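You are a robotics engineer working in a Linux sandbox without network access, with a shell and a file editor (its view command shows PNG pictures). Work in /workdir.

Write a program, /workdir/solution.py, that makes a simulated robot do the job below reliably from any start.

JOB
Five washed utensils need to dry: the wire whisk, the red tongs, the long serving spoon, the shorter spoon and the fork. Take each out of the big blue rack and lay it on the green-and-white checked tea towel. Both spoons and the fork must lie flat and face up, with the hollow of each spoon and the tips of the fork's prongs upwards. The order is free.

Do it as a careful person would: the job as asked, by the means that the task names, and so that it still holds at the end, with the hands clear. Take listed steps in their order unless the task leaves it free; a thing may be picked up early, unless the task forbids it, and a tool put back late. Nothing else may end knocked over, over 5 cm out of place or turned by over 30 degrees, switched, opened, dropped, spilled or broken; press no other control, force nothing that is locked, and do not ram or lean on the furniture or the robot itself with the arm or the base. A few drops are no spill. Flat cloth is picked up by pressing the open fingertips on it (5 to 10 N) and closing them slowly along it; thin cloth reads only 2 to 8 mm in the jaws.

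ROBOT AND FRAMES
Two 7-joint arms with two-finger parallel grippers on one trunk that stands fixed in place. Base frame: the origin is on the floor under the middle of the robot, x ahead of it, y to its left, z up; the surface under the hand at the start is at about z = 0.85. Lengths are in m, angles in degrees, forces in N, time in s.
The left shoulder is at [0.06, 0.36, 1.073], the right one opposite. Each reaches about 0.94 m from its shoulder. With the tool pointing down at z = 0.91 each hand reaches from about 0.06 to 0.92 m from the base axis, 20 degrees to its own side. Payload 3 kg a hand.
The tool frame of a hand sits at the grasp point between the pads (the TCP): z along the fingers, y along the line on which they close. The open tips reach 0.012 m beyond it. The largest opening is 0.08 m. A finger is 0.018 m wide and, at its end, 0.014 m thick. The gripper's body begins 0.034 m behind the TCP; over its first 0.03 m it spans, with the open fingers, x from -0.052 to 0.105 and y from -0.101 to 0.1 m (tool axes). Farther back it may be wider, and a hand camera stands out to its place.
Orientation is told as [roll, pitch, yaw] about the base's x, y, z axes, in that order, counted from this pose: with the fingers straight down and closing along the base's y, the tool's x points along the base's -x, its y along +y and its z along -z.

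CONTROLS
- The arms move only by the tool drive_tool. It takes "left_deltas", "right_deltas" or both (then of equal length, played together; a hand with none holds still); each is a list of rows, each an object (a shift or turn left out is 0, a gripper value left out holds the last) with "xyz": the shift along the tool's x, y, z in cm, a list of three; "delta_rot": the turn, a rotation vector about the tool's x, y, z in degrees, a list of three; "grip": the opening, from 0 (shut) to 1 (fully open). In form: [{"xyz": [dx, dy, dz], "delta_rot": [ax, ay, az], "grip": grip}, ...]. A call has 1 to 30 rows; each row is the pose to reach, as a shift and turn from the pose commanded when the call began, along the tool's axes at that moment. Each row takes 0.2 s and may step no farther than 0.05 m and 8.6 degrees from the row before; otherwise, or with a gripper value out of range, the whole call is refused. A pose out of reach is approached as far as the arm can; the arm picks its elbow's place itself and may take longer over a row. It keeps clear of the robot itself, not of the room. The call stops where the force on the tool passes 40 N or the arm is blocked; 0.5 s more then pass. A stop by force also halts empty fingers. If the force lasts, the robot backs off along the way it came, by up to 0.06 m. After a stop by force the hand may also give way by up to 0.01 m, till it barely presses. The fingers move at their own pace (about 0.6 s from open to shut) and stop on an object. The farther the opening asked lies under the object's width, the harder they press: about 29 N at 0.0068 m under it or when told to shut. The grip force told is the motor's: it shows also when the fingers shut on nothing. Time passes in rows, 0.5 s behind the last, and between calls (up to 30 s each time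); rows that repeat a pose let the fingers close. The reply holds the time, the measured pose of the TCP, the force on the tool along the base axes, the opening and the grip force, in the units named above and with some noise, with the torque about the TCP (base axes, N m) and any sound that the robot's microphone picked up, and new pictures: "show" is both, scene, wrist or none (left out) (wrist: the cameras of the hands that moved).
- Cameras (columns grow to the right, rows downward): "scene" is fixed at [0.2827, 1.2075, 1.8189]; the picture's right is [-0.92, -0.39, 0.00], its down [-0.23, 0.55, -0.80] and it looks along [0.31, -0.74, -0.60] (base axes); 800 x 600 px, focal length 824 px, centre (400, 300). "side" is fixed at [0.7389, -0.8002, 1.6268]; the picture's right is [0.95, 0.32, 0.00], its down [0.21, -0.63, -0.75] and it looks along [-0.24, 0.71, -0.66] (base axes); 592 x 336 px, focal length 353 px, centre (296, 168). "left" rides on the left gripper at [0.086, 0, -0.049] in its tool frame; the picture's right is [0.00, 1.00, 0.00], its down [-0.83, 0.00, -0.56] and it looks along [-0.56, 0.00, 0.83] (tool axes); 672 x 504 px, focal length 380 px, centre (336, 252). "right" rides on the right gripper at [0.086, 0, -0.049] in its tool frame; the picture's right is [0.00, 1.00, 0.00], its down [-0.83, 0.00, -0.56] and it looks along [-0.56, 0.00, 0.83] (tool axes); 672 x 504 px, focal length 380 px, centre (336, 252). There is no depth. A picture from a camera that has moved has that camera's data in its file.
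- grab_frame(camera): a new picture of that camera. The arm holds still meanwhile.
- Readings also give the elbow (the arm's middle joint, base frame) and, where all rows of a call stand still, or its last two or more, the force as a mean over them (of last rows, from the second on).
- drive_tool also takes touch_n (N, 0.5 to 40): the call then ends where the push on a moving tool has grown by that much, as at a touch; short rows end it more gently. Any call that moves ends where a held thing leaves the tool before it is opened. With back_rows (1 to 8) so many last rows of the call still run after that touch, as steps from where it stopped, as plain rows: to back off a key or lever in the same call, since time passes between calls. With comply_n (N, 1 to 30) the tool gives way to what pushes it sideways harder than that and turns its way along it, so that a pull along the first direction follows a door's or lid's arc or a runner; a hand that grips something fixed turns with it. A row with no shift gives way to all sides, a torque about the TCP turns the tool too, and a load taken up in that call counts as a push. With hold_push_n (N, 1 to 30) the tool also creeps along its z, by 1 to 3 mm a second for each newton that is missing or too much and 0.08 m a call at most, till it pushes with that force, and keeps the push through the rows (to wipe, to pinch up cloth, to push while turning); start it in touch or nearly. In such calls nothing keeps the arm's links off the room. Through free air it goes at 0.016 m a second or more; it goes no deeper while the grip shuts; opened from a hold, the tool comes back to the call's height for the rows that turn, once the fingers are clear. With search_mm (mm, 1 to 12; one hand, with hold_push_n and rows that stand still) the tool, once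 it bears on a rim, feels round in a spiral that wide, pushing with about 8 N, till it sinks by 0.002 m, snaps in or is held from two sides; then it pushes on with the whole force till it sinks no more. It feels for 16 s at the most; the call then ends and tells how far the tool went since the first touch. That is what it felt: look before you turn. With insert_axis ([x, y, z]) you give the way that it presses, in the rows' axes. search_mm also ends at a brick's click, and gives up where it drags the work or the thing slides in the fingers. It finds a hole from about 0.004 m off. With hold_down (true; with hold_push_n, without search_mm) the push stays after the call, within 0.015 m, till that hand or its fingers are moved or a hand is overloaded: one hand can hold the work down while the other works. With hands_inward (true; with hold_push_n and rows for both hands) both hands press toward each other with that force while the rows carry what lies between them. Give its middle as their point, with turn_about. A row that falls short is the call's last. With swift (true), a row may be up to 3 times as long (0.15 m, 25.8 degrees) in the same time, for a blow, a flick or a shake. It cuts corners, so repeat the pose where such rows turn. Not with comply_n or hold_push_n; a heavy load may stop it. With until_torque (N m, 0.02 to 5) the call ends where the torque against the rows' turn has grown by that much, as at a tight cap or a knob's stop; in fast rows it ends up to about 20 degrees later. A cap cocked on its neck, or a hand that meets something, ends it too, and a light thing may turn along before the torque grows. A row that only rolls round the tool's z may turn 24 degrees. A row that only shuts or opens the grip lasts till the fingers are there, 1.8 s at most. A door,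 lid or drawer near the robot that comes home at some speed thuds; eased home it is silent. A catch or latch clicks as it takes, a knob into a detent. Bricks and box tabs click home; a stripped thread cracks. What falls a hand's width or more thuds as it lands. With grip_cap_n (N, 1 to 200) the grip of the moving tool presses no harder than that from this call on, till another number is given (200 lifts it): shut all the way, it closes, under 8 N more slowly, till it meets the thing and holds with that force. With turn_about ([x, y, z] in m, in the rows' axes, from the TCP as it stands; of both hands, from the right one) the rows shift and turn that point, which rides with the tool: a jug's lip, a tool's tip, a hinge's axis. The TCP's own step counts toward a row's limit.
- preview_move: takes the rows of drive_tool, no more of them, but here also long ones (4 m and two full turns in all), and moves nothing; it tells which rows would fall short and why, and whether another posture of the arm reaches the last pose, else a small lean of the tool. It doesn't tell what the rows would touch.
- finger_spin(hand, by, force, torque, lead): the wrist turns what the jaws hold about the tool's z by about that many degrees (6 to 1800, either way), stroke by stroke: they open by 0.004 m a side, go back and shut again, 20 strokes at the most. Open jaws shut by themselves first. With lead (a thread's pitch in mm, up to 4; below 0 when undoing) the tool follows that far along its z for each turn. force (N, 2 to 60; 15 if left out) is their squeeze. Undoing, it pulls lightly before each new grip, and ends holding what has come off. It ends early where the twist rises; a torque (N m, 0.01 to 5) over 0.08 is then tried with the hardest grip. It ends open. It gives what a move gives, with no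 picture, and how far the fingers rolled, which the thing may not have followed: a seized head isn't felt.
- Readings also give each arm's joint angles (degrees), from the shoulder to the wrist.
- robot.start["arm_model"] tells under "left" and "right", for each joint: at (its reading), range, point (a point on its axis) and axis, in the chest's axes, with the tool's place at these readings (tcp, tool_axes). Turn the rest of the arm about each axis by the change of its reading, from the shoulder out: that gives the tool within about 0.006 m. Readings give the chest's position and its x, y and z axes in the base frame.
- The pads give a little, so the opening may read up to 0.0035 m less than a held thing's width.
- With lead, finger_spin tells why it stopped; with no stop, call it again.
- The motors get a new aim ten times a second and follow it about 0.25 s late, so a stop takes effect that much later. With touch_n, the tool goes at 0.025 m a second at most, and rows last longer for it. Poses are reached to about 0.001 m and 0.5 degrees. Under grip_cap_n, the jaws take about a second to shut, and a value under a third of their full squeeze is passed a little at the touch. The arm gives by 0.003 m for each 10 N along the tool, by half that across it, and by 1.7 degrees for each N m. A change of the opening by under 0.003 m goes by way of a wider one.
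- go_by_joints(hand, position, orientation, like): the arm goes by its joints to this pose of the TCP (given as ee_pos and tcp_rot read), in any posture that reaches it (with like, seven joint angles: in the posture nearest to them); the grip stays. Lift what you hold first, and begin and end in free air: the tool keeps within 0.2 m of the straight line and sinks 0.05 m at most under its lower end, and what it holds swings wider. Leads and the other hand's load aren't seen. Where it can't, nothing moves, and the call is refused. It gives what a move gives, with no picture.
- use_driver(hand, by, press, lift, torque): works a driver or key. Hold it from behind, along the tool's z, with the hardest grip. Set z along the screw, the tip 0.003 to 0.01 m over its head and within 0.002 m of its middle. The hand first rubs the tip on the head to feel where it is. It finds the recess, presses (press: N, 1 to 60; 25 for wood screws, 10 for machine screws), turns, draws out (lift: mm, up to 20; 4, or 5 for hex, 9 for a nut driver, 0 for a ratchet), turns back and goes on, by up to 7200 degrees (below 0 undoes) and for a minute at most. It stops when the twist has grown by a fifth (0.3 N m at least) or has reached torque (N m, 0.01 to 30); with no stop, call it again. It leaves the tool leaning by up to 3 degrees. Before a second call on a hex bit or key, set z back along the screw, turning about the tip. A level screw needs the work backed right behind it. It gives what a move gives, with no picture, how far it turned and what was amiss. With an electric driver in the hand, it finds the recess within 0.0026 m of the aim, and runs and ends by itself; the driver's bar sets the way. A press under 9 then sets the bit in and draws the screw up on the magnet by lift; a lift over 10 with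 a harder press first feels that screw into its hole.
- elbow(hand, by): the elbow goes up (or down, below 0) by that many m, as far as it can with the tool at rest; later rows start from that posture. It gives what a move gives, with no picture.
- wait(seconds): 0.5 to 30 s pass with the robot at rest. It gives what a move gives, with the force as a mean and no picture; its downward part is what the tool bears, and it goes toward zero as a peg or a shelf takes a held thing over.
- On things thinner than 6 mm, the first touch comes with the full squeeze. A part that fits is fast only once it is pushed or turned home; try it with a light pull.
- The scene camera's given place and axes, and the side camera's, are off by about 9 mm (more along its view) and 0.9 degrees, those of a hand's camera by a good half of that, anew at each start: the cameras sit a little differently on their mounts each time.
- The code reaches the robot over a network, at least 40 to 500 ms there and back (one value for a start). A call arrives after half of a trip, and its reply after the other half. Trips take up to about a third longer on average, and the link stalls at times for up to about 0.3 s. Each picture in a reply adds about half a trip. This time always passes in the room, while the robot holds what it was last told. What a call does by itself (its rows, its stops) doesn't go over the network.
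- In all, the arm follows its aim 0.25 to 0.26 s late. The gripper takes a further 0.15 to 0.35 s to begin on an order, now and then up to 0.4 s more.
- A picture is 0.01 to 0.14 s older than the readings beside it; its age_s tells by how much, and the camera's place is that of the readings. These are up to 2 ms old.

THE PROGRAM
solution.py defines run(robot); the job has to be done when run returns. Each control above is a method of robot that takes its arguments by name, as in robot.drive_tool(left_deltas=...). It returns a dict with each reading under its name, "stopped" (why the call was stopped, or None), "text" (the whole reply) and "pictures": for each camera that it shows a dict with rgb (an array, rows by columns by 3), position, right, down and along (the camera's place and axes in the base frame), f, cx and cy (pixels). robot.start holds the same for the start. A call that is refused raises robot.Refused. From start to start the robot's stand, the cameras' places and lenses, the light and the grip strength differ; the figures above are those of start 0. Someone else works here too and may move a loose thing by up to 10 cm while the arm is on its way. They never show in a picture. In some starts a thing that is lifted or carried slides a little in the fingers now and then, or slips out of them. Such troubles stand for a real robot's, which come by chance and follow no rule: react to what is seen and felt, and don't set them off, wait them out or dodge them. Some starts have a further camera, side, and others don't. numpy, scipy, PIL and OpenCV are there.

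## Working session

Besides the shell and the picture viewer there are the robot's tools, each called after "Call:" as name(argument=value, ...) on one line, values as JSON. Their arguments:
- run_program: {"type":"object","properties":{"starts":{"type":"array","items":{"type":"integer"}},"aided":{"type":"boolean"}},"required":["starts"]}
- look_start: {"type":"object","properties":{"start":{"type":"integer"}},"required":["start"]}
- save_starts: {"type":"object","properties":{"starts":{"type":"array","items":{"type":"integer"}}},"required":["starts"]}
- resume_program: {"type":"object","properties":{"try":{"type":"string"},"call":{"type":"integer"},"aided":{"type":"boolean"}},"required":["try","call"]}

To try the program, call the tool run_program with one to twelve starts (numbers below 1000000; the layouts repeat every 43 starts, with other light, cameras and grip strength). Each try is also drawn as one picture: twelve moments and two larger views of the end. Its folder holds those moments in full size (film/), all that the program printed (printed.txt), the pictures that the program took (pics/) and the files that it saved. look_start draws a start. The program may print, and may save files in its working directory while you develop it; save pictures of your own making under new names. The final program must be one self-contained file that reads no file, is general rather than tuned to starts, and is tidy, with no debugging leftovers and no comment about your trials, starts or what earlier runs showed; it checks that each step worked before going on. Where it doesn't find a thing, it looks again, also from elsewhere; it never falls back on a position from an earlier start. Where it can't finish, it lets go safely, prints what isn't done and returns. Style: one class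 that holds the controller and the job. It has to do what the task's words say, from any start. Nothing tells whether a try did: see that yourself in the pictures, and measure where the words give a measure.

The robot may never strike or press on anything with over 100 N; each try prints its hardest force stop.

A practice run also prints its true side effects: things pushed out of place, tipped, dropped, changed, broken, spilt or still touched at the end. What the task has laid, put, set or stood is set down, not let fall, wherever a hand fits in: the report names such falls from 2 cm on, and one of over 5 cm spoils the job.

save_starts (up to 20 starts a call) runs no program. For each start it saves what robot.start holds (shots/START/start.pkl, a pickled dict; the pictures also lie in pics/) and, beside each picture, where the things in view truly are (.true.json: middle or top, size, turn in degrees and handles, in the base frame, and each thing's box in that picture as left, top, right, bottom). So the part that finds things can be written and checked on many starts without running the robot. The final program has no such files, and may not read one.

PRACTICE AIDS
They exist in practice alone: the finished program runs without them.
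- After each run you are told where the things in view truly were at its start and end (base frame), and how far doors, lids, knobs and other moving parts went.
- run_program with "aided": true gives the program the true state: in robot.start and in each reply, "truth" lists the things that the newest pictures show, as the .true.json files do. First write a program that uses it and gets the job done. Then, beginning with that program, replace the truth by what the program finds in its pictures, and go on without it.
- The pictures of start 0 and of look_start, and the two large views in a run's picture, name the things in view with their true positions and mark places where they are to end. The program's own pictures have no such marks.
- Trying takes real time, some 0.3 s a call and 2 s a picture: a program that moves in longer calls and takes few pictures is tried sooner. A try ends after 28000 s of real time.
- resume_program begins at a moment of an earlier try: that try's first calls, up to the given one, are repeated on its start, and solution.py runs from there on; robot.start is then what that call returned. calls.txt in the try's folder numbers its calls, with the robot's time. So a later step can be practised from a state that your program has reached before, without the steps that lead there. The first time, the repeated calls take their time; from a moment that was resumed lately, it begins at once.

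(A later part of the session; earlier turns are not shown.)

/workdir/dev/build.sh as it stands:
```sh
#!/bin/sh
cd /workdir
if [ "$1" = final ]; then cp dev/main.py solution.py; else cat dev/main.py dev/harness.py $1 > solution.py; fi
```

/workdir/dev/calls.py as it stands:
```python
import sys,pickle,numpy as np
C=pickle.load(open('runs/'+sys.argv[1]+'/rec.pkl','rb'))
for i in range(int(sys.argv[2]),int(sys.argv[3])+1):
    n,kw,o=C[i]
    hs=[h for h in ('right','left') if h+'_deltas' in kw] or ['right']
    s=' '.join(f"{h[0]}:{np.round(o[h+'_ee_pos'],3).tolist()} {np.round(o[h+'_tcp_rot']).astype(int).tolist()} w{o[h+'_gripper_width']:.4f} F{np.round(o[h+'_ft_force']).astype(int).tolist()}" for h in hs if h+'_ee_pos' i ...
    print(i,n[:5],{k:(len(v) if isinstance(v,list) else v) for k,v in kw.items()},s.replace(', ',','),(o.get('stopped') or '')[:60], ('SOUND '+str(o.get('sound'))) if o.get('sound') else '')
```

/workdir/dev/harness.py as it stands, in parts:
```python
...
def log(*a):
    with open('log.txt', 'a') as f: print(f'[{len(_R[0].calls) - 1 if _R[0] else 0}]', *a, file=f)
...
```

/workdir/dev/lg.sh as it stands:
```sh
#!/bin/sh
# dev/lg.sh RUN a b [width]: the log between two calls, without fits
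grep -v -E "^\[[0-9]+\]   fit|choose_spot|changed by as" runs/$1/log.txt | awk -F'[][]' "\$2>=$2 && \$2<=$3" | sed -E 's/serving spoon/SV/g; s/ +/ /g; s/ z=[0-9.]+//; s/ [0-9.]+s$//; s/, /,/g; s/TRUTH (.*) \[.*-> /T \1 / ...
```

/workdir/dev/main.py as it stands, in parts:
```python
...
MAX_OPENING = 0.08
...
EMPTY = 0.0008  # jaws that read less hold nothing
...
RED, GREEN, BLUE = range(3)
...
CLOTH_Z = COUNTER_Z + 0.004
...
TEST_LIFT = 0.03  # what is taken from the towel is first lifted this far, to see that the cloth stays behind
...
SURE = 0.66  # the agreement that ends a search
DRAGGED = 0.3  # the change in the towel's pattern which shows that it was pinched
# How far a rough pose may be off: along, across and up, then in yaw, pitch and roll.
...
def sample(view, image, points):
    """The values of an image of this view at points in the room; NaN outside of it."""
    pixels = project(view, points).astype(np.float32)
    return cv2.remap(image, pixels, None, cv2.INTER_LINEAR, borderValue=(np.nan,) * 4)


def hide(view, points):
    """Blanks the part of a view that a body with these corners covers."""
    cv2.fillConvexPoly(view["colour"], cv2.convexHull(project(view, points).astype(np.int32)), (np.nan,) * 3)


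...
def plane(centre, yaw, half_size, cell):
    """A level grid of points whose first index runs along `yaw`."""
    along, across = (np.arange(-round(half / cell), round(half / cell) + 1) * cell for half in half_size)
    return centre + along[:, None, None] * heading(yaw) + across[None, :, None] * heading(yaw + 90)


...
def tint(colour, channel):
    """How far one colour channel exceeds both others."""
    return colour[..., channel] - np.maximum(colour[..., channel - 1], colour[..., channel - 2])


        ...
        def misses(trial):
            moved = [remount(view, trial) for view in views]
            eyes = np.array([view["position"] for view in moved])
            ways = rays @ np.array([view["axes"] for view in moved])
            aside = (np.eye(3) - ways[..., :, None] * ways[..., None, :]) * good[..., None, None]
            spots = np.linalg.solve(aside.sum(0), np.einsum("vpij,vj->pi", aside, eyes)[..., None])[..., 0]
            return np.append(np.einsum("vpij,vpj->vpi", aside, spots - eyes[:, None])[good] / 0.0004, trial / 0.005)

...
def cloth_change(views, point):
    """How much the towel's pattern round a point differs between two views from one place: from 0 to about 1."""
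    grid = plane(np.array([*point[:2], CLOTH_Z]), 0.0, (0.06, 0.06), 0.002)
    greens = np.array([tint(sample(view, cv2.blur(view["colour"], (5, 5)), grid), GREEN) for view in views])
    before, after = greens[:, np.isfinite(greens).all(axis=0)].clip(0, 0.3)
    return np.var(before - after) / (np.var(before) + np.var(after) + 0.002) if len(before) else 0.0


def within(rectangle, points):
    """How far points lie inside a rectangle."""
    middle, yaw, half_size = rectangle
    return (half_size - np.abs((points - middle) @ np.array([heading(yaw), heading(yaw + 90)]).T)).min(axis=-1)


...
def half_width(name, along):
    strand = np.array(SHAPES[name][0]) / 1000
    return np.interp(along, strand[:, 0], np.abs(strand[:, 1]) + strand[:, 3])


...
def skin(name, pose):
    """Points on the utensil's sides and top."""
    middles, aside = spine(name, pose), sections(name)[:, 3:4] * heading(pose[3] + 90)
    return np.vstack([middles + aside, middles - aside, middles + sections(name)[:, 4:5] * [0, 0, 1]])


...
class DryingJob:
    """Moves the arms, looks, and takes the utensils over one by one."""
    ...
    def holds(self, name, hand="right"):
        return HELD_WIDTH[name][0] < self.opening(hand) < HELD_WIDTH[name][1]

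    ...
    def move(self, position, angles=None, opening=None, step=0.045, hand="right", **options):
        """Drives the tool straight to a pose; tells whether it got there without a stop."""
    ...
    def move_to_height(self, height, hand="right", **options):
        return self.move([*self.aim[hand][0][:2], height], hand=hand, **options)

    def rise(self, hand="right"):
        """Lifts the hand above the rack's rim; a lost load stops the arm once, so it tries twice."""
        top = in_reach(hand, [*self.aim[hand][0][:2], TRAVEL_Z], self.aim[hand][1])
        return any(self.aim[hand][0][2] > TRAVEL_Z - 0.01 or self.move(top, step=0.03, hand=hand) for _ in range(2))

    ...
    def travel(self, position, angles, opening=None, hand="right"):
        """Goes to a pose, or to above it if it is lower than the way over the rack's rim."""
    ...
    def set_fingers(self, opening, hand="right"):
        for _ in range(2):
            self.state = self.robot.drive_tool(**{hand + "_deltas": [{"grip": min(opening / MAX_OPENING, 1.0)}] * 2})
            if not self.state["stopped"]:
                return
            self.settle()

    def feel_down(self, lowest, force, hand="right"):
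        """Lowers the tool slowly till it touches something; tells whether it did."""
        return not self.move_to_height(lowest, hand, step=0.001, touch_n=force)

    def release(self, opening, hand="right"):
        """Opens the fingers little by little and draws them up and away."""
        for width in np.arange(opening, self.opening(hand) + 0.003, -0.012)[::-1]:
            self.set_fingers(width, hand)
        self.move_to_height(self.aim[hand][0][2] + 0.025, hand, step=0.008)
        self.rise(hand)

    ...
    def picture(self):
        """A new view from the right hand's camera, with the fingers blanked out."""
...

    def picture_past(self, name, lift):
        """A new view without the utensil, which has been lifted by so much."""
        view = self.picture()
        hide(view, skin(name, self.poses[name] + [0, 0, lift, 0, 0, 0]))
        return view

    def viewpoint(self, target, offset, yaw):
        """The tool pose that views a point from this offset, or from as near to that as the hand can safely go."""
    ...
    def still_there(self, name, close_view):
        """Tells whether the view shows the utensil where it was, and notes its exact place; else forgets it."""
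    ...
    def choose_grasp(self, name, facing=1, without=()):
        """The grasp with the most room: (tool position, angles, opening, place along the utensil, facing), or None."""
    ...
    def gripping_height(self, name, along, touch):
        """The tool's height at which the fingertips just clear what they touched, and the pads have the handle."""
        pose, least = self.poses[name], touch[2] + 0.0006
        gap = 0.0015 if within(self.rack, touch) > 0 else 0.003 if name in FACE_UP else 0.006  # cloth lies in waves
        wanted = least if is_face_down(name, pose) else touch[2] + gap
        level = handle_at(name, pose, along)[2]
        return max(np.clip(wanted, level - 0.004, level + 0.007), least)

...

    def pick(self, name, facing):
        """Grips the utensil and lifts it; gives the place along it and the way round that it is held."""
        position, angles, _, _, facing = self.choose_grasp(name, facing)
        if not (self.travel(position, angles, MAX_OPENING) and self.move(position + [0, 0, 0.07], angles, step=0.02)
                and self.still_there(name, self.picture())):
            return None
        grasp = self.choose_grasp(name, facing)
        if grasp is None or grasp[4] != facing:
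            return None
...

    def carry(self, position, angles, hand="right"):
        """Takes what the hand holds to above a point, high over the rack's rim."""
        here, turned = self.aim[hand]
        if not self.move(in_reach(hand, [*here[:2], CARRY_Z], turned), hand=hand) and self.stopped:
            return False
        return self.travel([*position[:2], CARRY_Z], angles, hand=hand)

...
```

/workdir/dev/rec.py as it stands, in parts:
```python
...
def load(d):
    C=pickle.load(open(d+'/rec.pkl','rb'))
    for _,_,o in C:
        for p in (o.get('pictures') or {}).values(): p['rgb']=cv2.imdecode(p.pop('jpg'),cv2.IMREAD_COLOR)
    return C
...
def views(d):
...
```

View /workdir/dev/v.png

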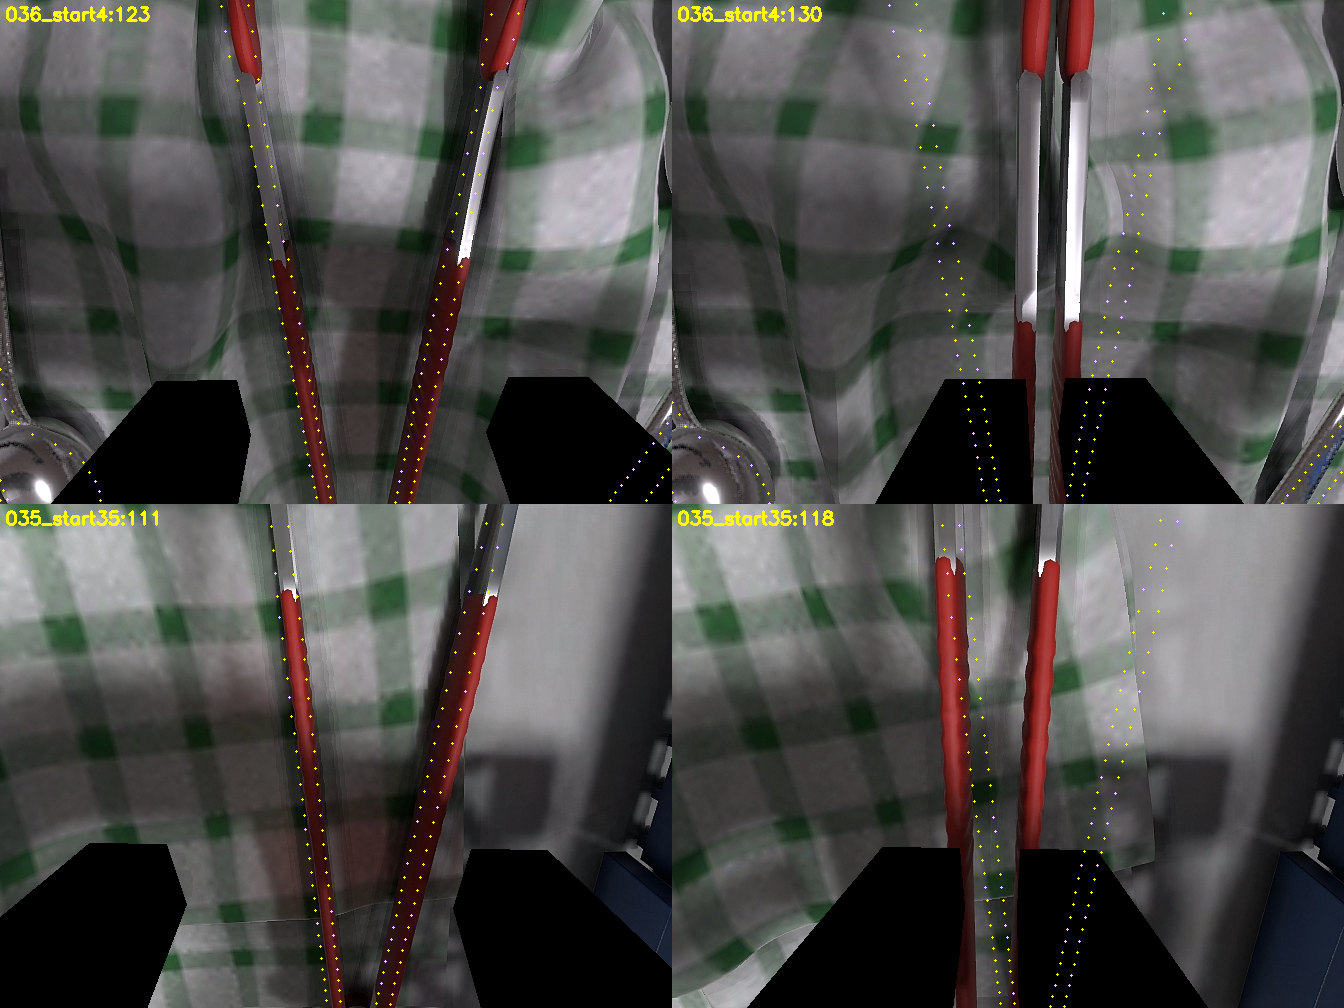

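Call:
resume_program(try="031_start4", call=212, aided=true)

```text
start 4: the program ran to its end; ended at 467 s after 44 calls; force stops 0; side effects: none; picture: runs/037_start4/film.png
truly, at the start (base frame, m): whisk middle [0.63, -0.48, 0.89], turned -90.0 degrees; checked tea towel middle [0.474, 0.0, 0.858]; tongs middle [0.575, -0.475, 0.878], turned -90.0 degrees; serving spoon middle [0.49, -0.48, 0.874], turned -90.0 degrees; spoon middle [0.42, -0.48, 0.872], turned -90.0 degrees; fork middle [0.35, -0.48, 0.874], turned -90.0 degrees; tumbler middle [0.79, 0.05, 0.896], turned -90.0 degrees; blue cup rack middle [0.49, -0.5, 0.901], turned -90.0 degrees; mug middle [0.83, 0.202, 0.897], turned -90.0 degrees; espresso cup middle [0.78, -0.1, 0.878], turned -110.0 degrees; milk pan middle [0.63, 0.44, 0.899], turned 90.0 degrees; wine glass middle [0.84, -0.21, 0.952], turned -90.0 degrees; red sink plug middle [0.96, 0.07, 0.866], turned -90.0 degrees
truly, at the end (base frame, m): whisk middle [0.489, -0.14, 0.878], turned -175.0 degrees; checked tea towel middle [0.473, 0.001, 0.856]; tongs middle [0.486, 0.028, 0.866], turned 7.0 degrees; serving spoon middle [0.478, -0.09, 0.862], turned 6.0 degrees; spoon middle [0.423, 0.115, 0.86], turned -175.0 degrees; fork middle [0.422, 0.148, 0.863], turned 6.0 degrees; middle bench drawer middle [0.418, 0.01, 0.713], slid to 0.0 (shut 0.0, open 0.4); tumbler middle [0.79, 0.05, 0.896], turned -90.0 degrees; espresso cup middle [0.78, -0.1, 0.878], turned -110.0 degrees; tea-stained mug middle [0.562, 0.56, 0.897], turned 85.0 degrees; mug middle [0.83, 0.202, 0.897], turned -90.0 degrees; wine glass middle [0.84, -0.21, 0.952], turned -90.0 degrees; milk pan middle [0.63, 0.44, 0.899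], turned 90.0 degrees
truly, parts that move: middle bench drawer slides from 0 (shut) to 400 (open) mm: 0 at the start, 0 to 0 on the way, 0 at the end
```

```bash
cd /workdir; grep -v "  fit" runs/037_start4/log.txt | cut -c1-150
```

```text
[5] [0.4873 0.0135 0.852  6.483  0.     0.    ] 1.1048742221911707
[12] 0.036 0.0339 2.5
[15]   lifted 0.0339 2.6 [0.487, 0.025, 0.891] 1 [0.473, 0.0, 0.856]
[16]   TRUTH tongs [0.487, 0.025, 0.891] 5.0 -> [0.487, 0.023, 0.867] 4.0 tilt 0
[17]   TRUTH tongs [0.487, 0.023, 0.867] 4.0 -> [0.486, 0.029, 0.866] 6.0 tilt 0
[20] 0.03 0.0339 2.0
[23]   lifted 0.0339 2.4 [0.487, 0.019, 0.889] 0 [0.473, 0.001, 0.856]
[24]   TRUTH tongs [0.487, 0.019, 0.889] 2.0 -> [0.486, 0.021, 0.867] 2.0 tilt 0
[25]   TRUTH tongs [0.486, 0.021, 0.867] 2.0 -> [0.486, 0.029, 0.866] 6.0 tilt 0
[27]   STOP the held thing left the tool; the co [0.4812, 0.0139, 0.8773] [0.4, 0.8, 0.5] 0.023
[30] 0.024 0.0245 3.1
[31]   TRUTH tongs [0.486, 0.019, 0.866] 1.0 -> [0.487, 0.018, 0.888] 2.0 tilt 0
[33]   lifted 0.0249 3.1 [0.487, 0.018, 0.888] 0 [0.473, 0.001, 0.856]
[34]   TRUTH tongs [0.487, 0.018, 0.888] 2.0 -> [0.487, 0.018, 0.866] 2.0 tilt 0
[35]   TRUTH tongs [0.487, 0.018, 0.866] 2.0 -> [0.485, 0.028, 0.866] 7.0 tilt 0
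[38] 0.018 0.0149 5.5
[41]   lifted 0.0185 3.7 [0.489, 0.015, 0.891] 0 [0.473, 0.001, 0.856]
[43]   TRUTH tongs [0.487, 0.015, 0.867] 1.0 -> [0.486, 0.028, 0.866] 7.0 tilt 0
[44] END clock 466.8 cpu 1 {'fork': 1, 'spoon': 1, 'tongs': 0, 'serving spoon': 1, 'whisk': 0}
```

```bash
cd /workdir; cat > dev/t44.py <<'E'
import sys,re; sys.path.insert(0,'dev')
from cases import *
tiles=[]
for run in sys.argv[1:]:
    V,info=views('runs/'+run); N=pickle.load(open('runs/'+run+'/notes.pkl','rb')); L=open('runs/'+run+'/log.txt').read()
    for c,val,name in re.findall(r'\[(\d+)\] cloth_change \(\) -> (\S+).*?\] pick \((.*?) -?1\)',L,re.S):
        c=int(c); vs=[v for v in V if v['call']<=c][-2:]; pose=[n[3][name] for n in N if n[0]>c and n[1]=='pick'][0]; pos=np.array(vs[0]['state']['right_ee_pos'])
        res=[]
        for mode in ('none','hull','line'):
            ws=[dict(v,colour=v['colour'].copy()) for v in vs]
            for w,lift in zip(ws,(0,0.03)):
                if mode=='hull': hide(w,skin(name,pose+[0,0,lift,0,0,0]))
                if mode=='line':
                    for q in np.array_split(np.stack(np.split(skin(name,pose+[0,0,lift,0,0,0]),3),1),1)[0].reshape(-1,3,3)[None]:
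                        for i in range(len(q)-1):
                            if np.linalg.norm(q[i,2]-q[i+1,2])<0.006: hide(w,q[i:i+2].reshape(-1,3))
            grid = plane(np.array([*pos[:2], CLOTH_Z]), 0.0, (0.06, 0.06), 0.002)
            n=np.isfinite(np.array([sample(w,w['colour'],grid)[...,0] for w in ws])).all(0).sum()
            res.append(f'{mode} {cloth_change(ws,pos):.2f} ({n})')
        print(run,c,name,val[:5],*res)
E
python3 dev/t44.py 035_start35 036_start4
```

```text
035_start35 52 fork 0.033 none 0.04 (2148) hull 0.03 (1769) line 0.03 (1895)
035_start35 85 spoon 0.009 none 0.01 (2132) hull 0.01 (1606) line 0.01 (1848)
035_start35 118 tongs 0.527 none 0.69 (2407) hull 0.52 (820) line 0.65 (1665)
036_start4 64 fork 0.058 none 0.11 (2495) hull 0.05 (1846) line 0.05 (2005)
036_start4 97 spoon 0.003 none 0.01 (2489) hull 0.00 (1930) line 0.01 (2201)
036_start4 130 tongs 0 none 0.46 (2426) hull 0.00 (345) line 0.68 (1746)
036_start4 492 fork 0.380 none 0.56 (2835) hull 0.40 (1571) line 0.43 (2058)
```

```bash
cd /workdir; export OMP_NUM_THREADS=1; python3 - <<'E'
s=open('dev/main.py').read()
def rep(a,b):
    global s
    assert s.count(a)==1,(s.count(a),a); s=s.replace(a,b)
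rep('''    def picture_past(self, name, lift):
        """A new view without the utensil, which has been lifted by so much."""
        view = self.picture()
        hide(view, skin(name, self.poses[name] + [0, 0, lift, 0, 0, 0]))
        return view

''','')
a=s.index('    def pick(self, name, facing):'); b=s.index('    def carry(self')
s=s[:a]+'''    def take_up(self, name, position, angles, opening, along):
        """From just above a grasp, goes down, grips the utensil and comes back up; tells whether that worked."""
        above = self.aim["right"][0]
        if not self.move(position + [0, 0, 0.005], angles, step=0.005, touch_n=4):
            return False
        if self.feel_down(position[2] - 0.006, 2.5):
            self.move_to_height(self.gripping_height(name, along, self.aim["right"][0]))
        self.origin = self.aim["right"]
        self.laid.discard(name)
        self.handled.add(name)
        if name == "tongs" and within(self.rack, position) < 0:  # shut all the way, their arms would pinch the cloth
            self.set_fingers(1.4 * half_width(name, along))
            self.move(above, angles, step=0.005)
        self.set_fingers(0.0)
        if self.opening() < EMPTY:  # it may be caught behind the pads
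            self.release(opening)
        return self.holds(name) and self.move(above, angles, step=0.005)

    def pick(self, name, facing):
        """Grips the utensil and lifts it; gives the place along it and the way round that it is held."""
        position, angles, _, _, facing = self.choose_grasp(name, facing)
        if not (self.travel(position, angles, MAX_OPENING) and self.move(position + [0, 0, 0.07], angles, step=0.02)
                and self.still_there(name, self.picture())):
            return None
        grasp = self.choose_grasp(name, facing)
        if grasp is None or grasp[4] != facing:
            return None
        position, angles, opening, along, _ = grasp
        self.misses.append(position)
        if not (self.move(position + [0, 0, 0.06], angles, opening, step=0.003)
                and self.move(position + [0, 0, TEST_LIFT], angles, step=0.005, touch_n=4)):
            return None
        before = self.picture() if within(self.rack, position) < 0 else None
        if not self.take_up(name, position, angles, opening, along):
            return None
        if before and cloth_change([before, self.picture()], position) > DRAGGED:
            self.laid.add(name)  # it is put down again, and can stay there if it lies well
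            return None
        self.misses.pop()
        return (along, facing) if self.rise() and self.holds(name) else None

'''+s[b:]
open('dev/main.py','w').write(s)
E
python3 - <<'E'
import sys; sys.path.insert(0,'dev')
from cases import *
import main
C=load('runs/037_start4'); vs=[]; last=None
for n,kw,o in C:
    if n=='grab_frame':
        class R:
            start=last
            def wait(**k): return last
            def grab_frame(**k): return o
        j=main.DryingJob(R); j.mount=np.array([-7.5975,-5.3606,4.0651,14.2,-0.8,-7.7])/1000; v=j.picture(); v['state']=last; vs.append(v)
    elif 'right_ee_pos' in o: last=o
print([round(float(cloth_change([vs[2],v],np.array(v['state']['right_ee_pos']))),2) for v in vs[3:]])
E
awk 'length>120' dev/main.py | wc -l; sh dev/build.sh
```

```text
[0.23, 0.32, 0.44, 0.43]
0
```

```bash
cd /workdir; export OMP_NUM_THREADS=1; cat > dev/t45.py <<'E'
import sys,re; sys.path.insert(0,'dev')
from cases import *
import main
P=[]
for run in ('035_start35','036_start4'):
    V,info=views('runs/'+run); L=open('runs/'+run+'/log.txt').read()
    for c,name in re.findall(r'\[(\d+)\] cloth_change.*?\] pick \((.*?) -?1\)',L,re.S): P.append((name,[v for v in V if v['call']<=int(c)][-2:]))
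C=load('runs/037_start4'); vs=[]; last=None
for n,kw,o in C:
    if n=='grab_frame':
        class R:
            start=last
            def wait(**k): return last
            def grab_frame(**k): return o
        j=main.DryingJob(R); j.mount=np.array([-7.5975,-5.3606,4.0651,14.2,-0.8,-7.7])/1000; v=j.picture(); v['state']=last; vs.append(v)
    elif 'right_ee_pos' in o: last=o
P+=[('clean',[vs[2],v]) for v in vs[3:]]
print(' '*14,*[f'{n[:5]:5}' for n,_ in P])
for half,strip,blur in ((0.06,0,5),(0.06,0.025,5),(0.08,0.03,5),(0.08,0.04,5),(0.08,0.03,21),(0.1,0.04,21)):
    out=[]
    for n,(a,b) in P:
        pos=np.array(a['state']['right_ee_pos']); grid=plane(np.array([*pos[:2],CLOTH_Z]),a['state']['right_tcp_rot'][2],(half,half),0.002)
        g=np.array([tint(sample(v,cv2.blur(v['colour'],(blur,blur)) if blur<9 else cv2.GaussianBlur(v['colour'],(blur,blur),0),grid),GREEN) for v in (a,b)]); ok=np.isfinite(g).all(0)&(np.abs(np.linspace(-half,half,g.shape[2]))>=strip)
        x,y=g[:,ok].clip(0,0.3); out.append(np.var(x-y)/(np.var(x)+np.var(y)+0.002))
    print(f'{half} {strip:5} {blur:2}',*[f'{o:.2f} ' for o in out])
E
python3 dev/t45.py
python3 - <<'E'
import sys; sys.path.insert(0,'dev')
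from rec import *
p=[o['pictures']['right']['rgb'][...,::-1] for n,kw,o in load('runs/037_start4') if n=='grab_frame']
cv2.imwrite('dev/v.png',cv2.resize(np.vstack([np.hstack(p[2:4]),np.hstack(p[4:6])]),None,fx=0.7,fy=0.7))
E
```

```text
               fork  spoon tongs fork  spoon tongs fork  clean clean clean clean
0.06     0  5 0.05  0.01  0.69  0.11  0.01  0.45  0.56  0.22  0.33  0.45  0.44 
0.06 0.025  5 0.04  0.01  0.55  0.04  0.00  0.23  0.53  0.22  0.34  0.34  0.36 
0.08  0.03  5 0.01  0.01  0.39  0.03  0.01  0.25  0.39  0.15  0.24  0.25  0.31 
0.08  0.04  5 0.00  0.01  0.34  0.03  0.01  0.22  0.35  0.14  0.22  0.22  0.26 
0.08  0.03 21 0.00  0.01  0.38  0.02  0.00  0.22  0.38  0.12  0.21  0.22  0.29 
0.1  0.04 21 0.00  0.01  0.31  0.02  0.00  0.18  0.25  0.12  0.18  0.18  0.22 
```

View /workdir/dev/v.png

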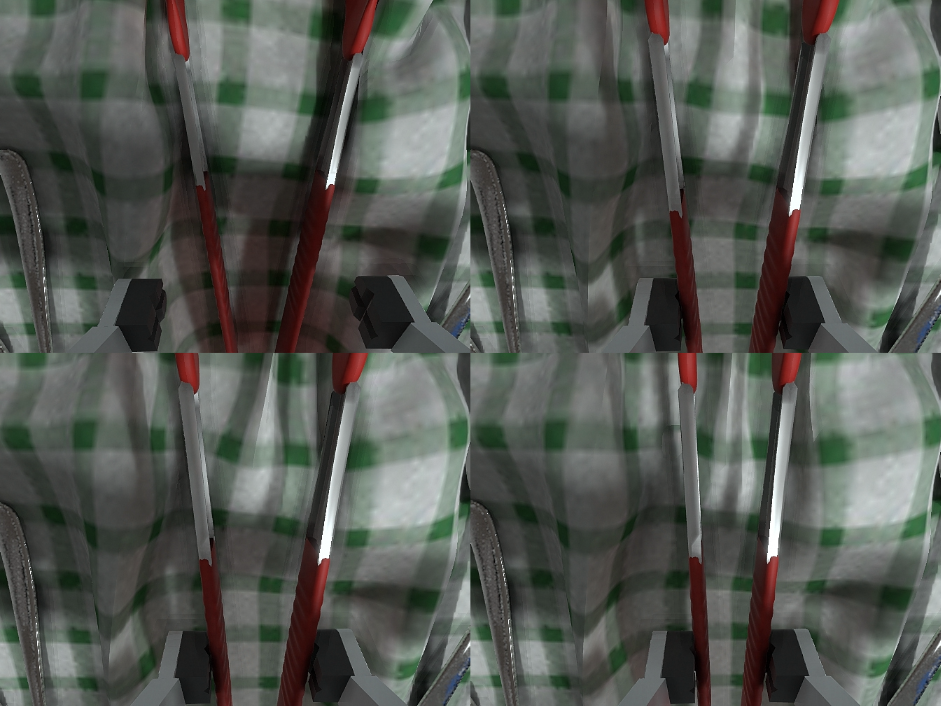

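```bash
cd /workdir; python3 - <<'E'
s=open('dev/main.py').read()
def rep(a,b):
    global s
    assert s.count(a)==1,(s.count(a),a); s=s.replace(a,b)
rep("DRAGGED = 0.3 ","DRAGGED = 0.35 ")
rep("""            self.move(above, angles, step=0.005)
        self.set_fingers(0.0)""","""            self.move(above + [0, 0, 0.02], angles, step=0.005)
        self.set_fingers(0.0)""")
open('dev/main.py','w').write(s)
E
cp dev/main.py dev/main_v13.py; printf '\nLIMIT[0] = 1300\n' > dev/exp16.py; sh dev/build.sh dev/exp16.py
```

```text
(no output)
```

Call:
resume_program(try="031_start4", call=212, aided=true)

```text
start 4: the program ran to its end; ended at 1021 s after 310 calls; force stops 0; side effects: none; picture: runs/038_start4/film.png
truly, at the start (base frame, m): whisk middle [0.63, -0.48, 0.89], turned -90.0 degrees; checked tea towel middle [0.474, 0.0, 0.858]; tongs middle [0.575, -0.475, 0.878], turned -90.0 degrees; serving spoon middle [0.49, -0.48, 0.874], turned -90.0 degrees; spoon middle [0.42, -0.48, 0.872], turned -90.0 degrees; fork middle [0.35, -0.48, 0.874], turned -90.0 degrees; tumbler middle [0.79, 0.05, 0.896], turned -90.0 degrees; blue cup rack middle [0.49, -0.5, 0.901], turned -90.0 degrees; mug middle [0.83, 0.202, 0.897], turned -90.0 degrees; espresso cup middle [0.78, -0.1, 0.878], turned -110.0 degrees; milk pan middle [0.63, 0.44, 0.899], turned 90.0 degrees; wine glass middle [0.84, -0.21, 0.952], turned -90.0 degrees; red sink plug middle [0.96, 0.07, 0.866], turned -90.0 degrees
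truly, at the end (base frame, m): whisk middle [0.474, -0.031, 0.878], turned -174.0 degrees; checked tea towel middle [0.473, 0.0, 0.854]; tongs middle [0.467, 0.049, 0.867], turned -173.0 degrees; serving spoon middle [0.476, -0.09, 0.862], turned 5.0 degrees; spoon middle [0.483, 0.129, 0.861], turned -173.0 degrees; fork middle [0.48, 0.156, 0.863], turned 7.0 degrees; blue cup rack middle [0.49, -0.5, 0.901], turned -90.0 degrees; tea-stained mug middle [0.562, 0.56, 0.897], turned 85.0 degrees
truly, parts that move: middle bench drawer slides from 0 (shut) to 400 (open) mm: 0 at the start, 0 to 0 on the way, 0 at the end
All five utensils lie on the towel.
```

```bash
cd /workdir; sh dev/lg.sh 038_start4 0 900 120 | grep -E "cloth_change|pick|towel|nudge \(|make_room|set_down|FALSE|END|Trace" | head -60
```

```text
[24] map_towel () -> None ([0.47,0.002,0.854] 6.805 [0.135,0.197])[-8.3886,-4.9804,1.6959,13.9,-2.5,-11.8]
[64] cloth_change () -> 0.08175929
[65] pick (fork 1) -> (-0.008 1) w=0.0066
[77] set_down (fork right) -> True w=0.0186
[97] cloth_change () -> 0.012733001
[98] pick (spoon -1) -> (0 -1) w=0.0067
[110] set_down (spoon right) -> True w=0.0188
[132] cloth_change () -> 0.23495314
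[133] pick (tongs -1) -> (-0.005 -1) w=0.0110
[153] set_down (tongs right) -> True w=0.0573
[173] cloth_change () -> 0.52827513
[173] pick (SV -1) -> None w=0.0092
[221] cloth_change () -> 0.030881181
[222] pick (whisk -1) -> (-0.0328 -1) w=0.0190
[234] set_down (whisk right) -> True w=0.0332
[310] END clock 1021.1 cpu 334 {'fork': 3,'spoon': 8,'tongs': 1,'SV': 1,'whisk': 2}
```

```bash
cd /workdir; python3 - <<'E'
import sys; sys.path.insert(0,'dev')
from cases import *
V,info=views('runs/038_start4')
rows=[np.hstack([v['rgb'][...,::-1] for v in [v for v in V if v['call']<=c][-2:]]) for c in (173,132)]
cv2.imwrite('dev/v.png',cv2.resize(np.vstack(rows),None,fx=0.75,fy=0.75))
E
python3 dev/calls.py 038_start4 163 185 | cut -c1-110
```

```text
163 drive {'right_deltas': 6, 'touch_n': 4} r:[0.486,-0.085,0.899] [0,15,6] w0.0340 F[-1,0,0]  
164 wait {'seconds': 0.5} r:[0.486,-0.085,0.899] [0,15,6] w0.0340 F[-1,0,0]  
165 grab_ {'camera': 'right'}   
166 drive {'right_deltas': 5, 'touch_n': 4} r:[0.485,-0.088,0.874] [0,15,6] w0.0340 F[0,0,1]  
167 drive {'right_deltas': 12, 'touch_n': 2.5} r:[0.486,-0.088,0.87] [0,15,6] w0.0340 F[-1,0,1] stopped in row
168 wait {'seconds': 0.5} r:[0.486,-0.088,0.87] [0,15,6] w0.0340 F[0,1,2]  
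169 drive {'right_deltas': 1} r:[0.486,-0.087,0.872] [0,15,6] w0.0340 F[0,0,0]  
170 drive {'right_deltas': 2} r:[0.486,-0.087,0.872] [0,15,6] w0.0092 F[0,-1,1]  
171 drive {'right_deltas': 6} r:[0.486,-0.084,0.898] [0,15,6] w0.0092 F[0,-1,0]  
172 wait {'seconds': 0.5} r:[0.486,-0.084,0.898] [0,15,6] w0.0092 F[0,0,0]  
173 grab_ {'camera': 'right'}   
174 wait {'seconds': 0.5} r:[0.486,-0.084,0.898] [0,15,6] w0.0092 F[0,0,-1]  
175 wait {'seconds': 0.5} r:[0.486,-0.084,0.898] [0,15,6] w0.0092 F[0,0,-2]  
176 drive {'right_deltas': 4, 'touch_n': 3} r:[0.487,-0.09,0.88] [0,15,6] w0.0092 F[0,0,-1]  
177 drive {'right_deltas': 21, 'touch_n': 2.5} r:[0.486,-0.089,0.873] [0,15,6] w0.0092 F[0,0,0] stopped in row
178 wait {'seconds': 0.5} r:[0.486,-0.089,0.873] [0,15,6] w0.0092 F[0,0,0]  
179 drive {'right_deltas': 1} r:[0.485,-0.089,0.873] [0,15,6] w0.0092 F[1,0,-1]  
180 drive {'right_deltas': 2} r:[0.485,-0.089,0.873] [0,15,6] w0.0171 F[0,0,0]  
181 drive {'right_deltas': 2} r:[0.485,-0.089,0.873] [0,15,6] w0.0289 F[0,-1,0]  
182 drive {'right_deltas': 4} r:[0.485,-0.089,0.898] [0,15,6] w0.0293 F[-1,0,0]  
183 drive {'right_deltas': 5} r:[0.487,-0.09,1.018] [0,15,6] w0.0293 F[0,0,0]  
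184 drive {'right_deltas': 10} r:[0.386,-0.497,1.16] [0,-2,0] w0.0799 F[-1,0,-1]  
185 wait {'seconds': 0.5} r:[0.386,-0.497,1.16] [0,-2,0] w0.0799 F[0,1,0]  
```

View /workdir/dev/v.png

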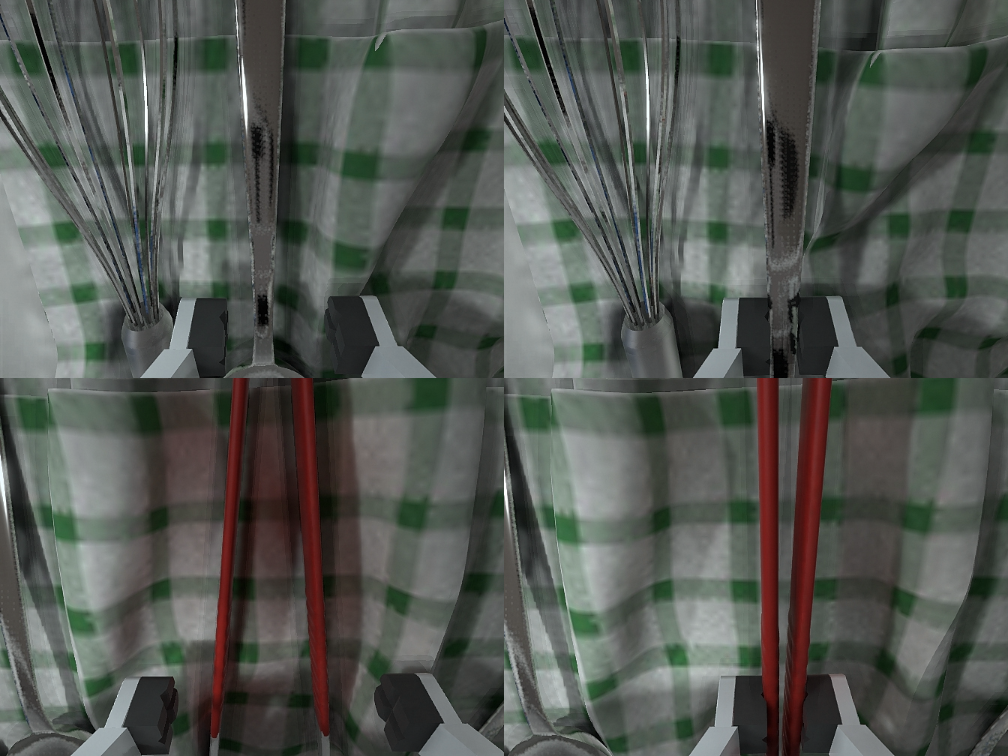

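```bash
cd /workdir; sh dev/build.sh final; cmp solution.py dev/main.py && python3 -c "import solution; print('ok')"; grep -n -i -E "truth|open\(|pickle|debug|start [0-9]|trial" solution.py | head
```

```text
ok
224:        def misses(trial):
225:            moved = [remount(view, trial) for view in views]
230:            return np.append(np.einsum("vpij,vpj->vpi", aside, spots - eyes[:, None])[good] / 0.0004, trial / 0.005)
```

Call:
run_program(starts=[104,105,106,107,108])

```text
start 104: the program ran to its end; ended at 705 s after 344 calls; force stops 0; side effects: none; picture: runs/039_start104/film.png
truly, at the start (base frame, m): whisk middle [0.68, -0.28, 0.89], turned -90.0 degrees; checked tea towel middle [0.524, 0.2, 0.858]; tongs middle [0.625, -0.275, 0.878], turned -90.0 degrees; serving spoon middle [0.54, -0.28, 0.874], turned -90.0 degrees; spoon middle [0.47, -0.28, 0.872], turned -90.0 degrees; fork middle [0.4, -0.28, 0.874], turned -90.0 degrees; blue cup rack middle [0.54, -0.3, 0.901], turned -90.0 degrees; tumbler middle [0.84, 0.25, 0.896], turned -90.0 degrees; espresso cup middle [0.83, 0.1, 0.878], turned -110.0 degrees; mug middle [0.88, 0.402, 0.897], turned -90.0 degrees; milk pan middle [0.68, 0.64, 0.899], turned 90.0 degrees
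truly, at the end (base frame, m): whisk middle [0.538, 0.054, 0.876], turned -176.0 degrees; checked tea towel middle [0.524, 0.197, 0.855]; tongs middle [0.518, 0.222, 0.867], turned 8.0 degrees; serving spoon middle [0.531, 0.107, 0.862], turned 7.0 degrees; spoon middle [0.472, 0.318, 0.86], turned -174.0 degrees; fork middle [0.474, 0.354, 0.863], turned 7.0 degrees; blue cup rack middle [0.54, -0.3, 0.901], turned -90.0 degrees
truly, parts that move: middle bench drawer slides from 0 (shut) to 400 (open) mm: 0 at the start, 0 to 0 on the way, 0 at the end
All five utensils lie on the towel.

start 105: the program ran to its end; ended at 558 s after 260 calls; force stops 0; side effects: none; picture: runs/039_start105/film.png
truly, at the start (base frame, m): whisk middle [0.63, -0.48, 0.89], turned -90.0 degrees; checked tea towel middle [0.474, 0.0, 0.858]; tongs middle [0.575, -0.475, 0.878], turned -90.0 degrees; serving spoon middle [0.49, -0.48, 0.874], turned -90.0 degrees; spoon middle [0.42, -0.48, 0.872], turned -90.0 degrees; fork middle [0.35, -0.48, 0.874], turned -90.0 degrees; blue cup rack middle [0.49, -0.5, 0.901], turned -90.0 degrees; tumbler middle [0.79, 0.05, 0.896], turned -90.0 degrees; mug middle [0.83, 0.202, 0.897], turned -90.0 degrees; milk pan middle [0.63, 0.44, 0.899], turned 90.0 degrees
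truly, at the end (base frame, m): whisk middle [0.477, -0.144, 0.875], turned -179.0 degrees; checked tea towel middle [0.475, -0.002, 0.855]; tongs middle [0.459, 0.015, 0.868], turned 9.0 degrees; serving spoon middle [0.469, -0.086, 0.863], turned 5.0 degrees; spoon middle [0.425, 0.112, 0.86], turned -175.0 degrees; fork middle [0.465, 0.151, 0.863], turned 5.0 degrees; blue cup rack middle [0.49, -0.5, 0.901], turned -90.0 degrees; tea-stained mug middle [0.562, 0.56, 0.897], turned 85.0 degrees
truly, parts that move: middle bench drawer slides from 0 (shut) to 400 (open) mm: 0 at the start, 0 to 0 on the way, 0 at the end; right bench drawer slides from 0 (shut) to 400 (open) mm: 0 at the start, 0 to 0 on the way, 0 at the end; left bench drawer slides from 0 (shut) to 400 (open) mm: 0 at the start, 0 to 0 on the way, 0 at the end
All five utensils lie on the towel.

start 106: the program ran to its end; ended at 589 s after 292 calls; force stops 0; side effects: none; picture: runs/039_start106/film.png
truly, at the start (base frame, m): whisk middle [0.63, -0.43, 0.89], turned -90.0 degrees; checked tea towel middle [0.474, 0.05, 0.858]; tongs middle [0.575, -0.425, 0.878], turned -90.0 degrees; serving spoon middle [0.49, -0.43, 0.874], turned -90.0 degrees; spoon middle [0.42, -0.43, 0.872], turned -90.0 degrees; fork middle [0.35, -0.43, 0.874], turned -90.0 degrees; blue cup rack middle [0.49, -0.45, 0.901], turned -90.0 degrees; tumbler middle [0.79, 0.1, 0.896], turned -90.0 degrees; wine glass middle [0.84, -0.16, 0.952], turned -90.0 degrees; espresso cup middle [0.78, -0.05, 0.878], turned -110.0 degrees; used side plate middle [0.86, -0.3, 0.86], turned -90.0 degrees
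truly, at the end (base frame, m): whisk middle [0.487, -0.095, 0.877], turned -173.0 degrees; checked tea towel middle [0.474, 0.048, 0.855]; tongs middle [0.464, 0.071, 0.867], turned 6.0 degrees; serving spoon middle [0.453, 0.16, 0.862], turned -173.0 degrees; spoon middle [0.421, 0.197, 0.861], turned 6.0 degrees; fork middle [0.505, -0.038, 0.864], turned -171.0 degrees; blue cup rack middle [0.49, -0.45, 0.901], turned -90.0 degrees; tea-stained mug middle [0.562, 0.61, 0.897], turned 85.0 degrees
truly, parts that move: middle bench drawer slides from 0 (shut) to 400 (open) mm: 0 at the start, 0 to 0 on the way, 0 at the end; right bench drawer slides from 0 (shut) to 400 (open) mm: 0 at the start, 0 to 0 on the way, 0 at the end; left bench drawer slides from 0 (shut) to 400 (open) mm: 0 at the start, 0 to 0 on the way, 0 at the end; spray bottle trigger turns from 0 (shut) to 20 (open) degrees: -0 at the start, -0 to -0 on the way, -0 at the end
All five utensils lie on the towel.

start 107: the program ran to its end; ended at 515 s after 267 calls; force stops 0; side effects: none; picture: runs/039_start107/film.png
truly, at the start (base frame, m): whisk middle [0.68, -0.28, 0.89], turned -90.0 degrees; checked tea towel middle [0.524, 0.2, 0.858]; tongs middle [0.625, -0.275, 0.878], turned -90.0 degrees; serving spoon middle [0.54, -0.28, 0.874], turned -90.0 degrees; spoon middle [0.47, -0.28, 0.872], turned -90.0 degrees; fork middle [0.4, -0.28, 0.874], turned -90.0 degrees; blue cup rack middle [0.54, -0.3, 0.901], turned -90.0 degrees; spray bottle trigger middle [1.02, -0.333, 1.075], turned to -0.0 degrees (shut 0.0, open 20.0); tumbler middle [0.84, 0.25, 0.896], turned -90.0 degrees
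truly, at the end (base frame, m): whisk middle [0.539, 0.056, 0.877], turned -174.0 degrees; checked tea towel middle [0.524, 0.197, 0.855]; tongs middle [0.512, 0.219, 0.868], turned 7.0 degrees; serving spoon middle [0.523, 0.106, 0.863], turned 6.0 degrees; spoon middle [0.471, 0.312, 0.86], turned -175.0 degrees; fork middle [0.475, 0.353, 0.863], turned -174.0 degrees; blue cup rack middle [0.54, -0.3, 0.901], turned -90.0 degrees
truly, parts that move: spray bottle trigger turns from 0 (shut) to 20 (open) degrees: -0 at the start, -0 to -0 on the way, -0 at the end; middle bench drawer slides from 0 (shut) to 400 (open) mm: 0 at the start, 0 to 0 on the way, 0 at the end; right bench drawer slides from 0 (shut) to 400 (open) mm: 0 at the start, 0 to 0 on the way, 0 at the end; left bench drawer slides from 0 (shut) to 400 (open) mm: 0 at the start, 0 to 0 on the way, 0 at the end
All five utensils lie on the towel.

start 108: the program ran to its end; ended at 598 s after 264 calls; force stops 0; side effects: none; picture: runs/039_start108/film.png
truly, at the start (base frame, m): whisk middle [0.63, -0.48, 0.89], turned -90.0 degrees; checked tea towel middle [0.474, 0.0, 0.858]; tongs middle [0.575, -0.475, 0.878], turned -90.0 degrees; serving spoon middle [0.49, -0.48, 0.874], turned -90.0 degrees; spoon middle [0.42, -0.48, 0.872], turned -90.0 degrees; fork middle [0.35, -0.48, 0.874], turned -90.0 degrees; blue cup rack middle [0.49, -0.5, 0.901], turned -90.0 degrees; tumbler middle [0.79, 0.05, 0.896], turned -90.0 degrees; espresso cup middle [0.78, -0.1, 0.878], turned -110.0 degrees; side plate middle [0.91, -0.06, 1.52], turned -113.0 degrees; mug middle [0.83, 0.202, 0.897], turned -90.0 degrees; side plate middle [0.91, -0.06, 1.526], turned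 -69.0 degrees
truly, at the end (base frame, m): whisk middle [0.486, -0.139, 0.878], turned -174.0 degrees; checked tea towel middle [0.474, -0.003, 0.855]; tongs middle [0.464, 0.022, 0.867], turned 8.0 degrees; serving spoon middle [0.479, -0.096, 0.862], turned 4.0 degrees; spoon middle [0.422, 0.113, 0.86], turned -174.0 degrees; fork middle [0.419, 0.15, 0.863], turned 7.0 degrees; blue cup rack middle [0.49, -0.5, 0.901], turned -90.0 degrees; tea-stained mug middle [0.562, 0.56, 0.897], turned 85.0 degrees
truly, parts that move: middle bench drawer slides from 0 (shut) to 400 (open) mm: 0 at the start, 0 to 0 on the way, 0 at the end; right bench drawer slides from 0 (shut) to 400 (open) mm: 0 at the start, 0 to 0 on the way, 0 at the end; left bench drawer slides from 0 (shut) to 400 (open) mm: 0 at the start, 0 to 0 on the way, 0 at the end; spray bottle trigger turns from 0 (shut) to 20 (open) degrees: -0 at the start, -0 to -0 on the way, -0 at the end
All five utensils lie on the towel.
```

```bash
cd /workdir; cat dev/endview.py; ls runs/039_start104 runs/039_start104/pics | head -20; python3 dev/endview.py 039
```

```text
# the last top view of the towel in each try -> dev/v.png
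import sys,glob,json,cv2,numpy as np
ims=[]
for d in [d for a in sys.argv[1:] for d in sorted(glob.glob('runs/'+a+'*'))]:
    best=None
    for f in sorted(glob.glob(d+'/pics/*_right.json'),key=lambda f:int(f.split('/')[-1].split('_')[0])):
        j=json.load(open(f))
        if j['position'][2]>1.28 and j['position'][1]>-0.12: best=f
    im=cv2.imread(best[:-4]+'png')[40:400,120:560]; cv2.putText(im,d[5:],(4,16),0,0.55,(0,255,255),2); ims.append(im)
while len(ims)%4: ims.append(ims[0]*0)
cv2.imwrite('dev/v.png',np.vstack([np.hstack(ims[i:i+4]) for i in range(0,len(ims),4)]))
runs/039_start104:
calls.txt
film
film.png
pics
printed.txt
solution.py

runs/039_start104/pics:
000_left.json
000_left.png
000_right.json
000_right.png
000_scene.json
000_scene.png
000_side.json
000_side.png
005_right.json
005_right.png
008_right.json
```

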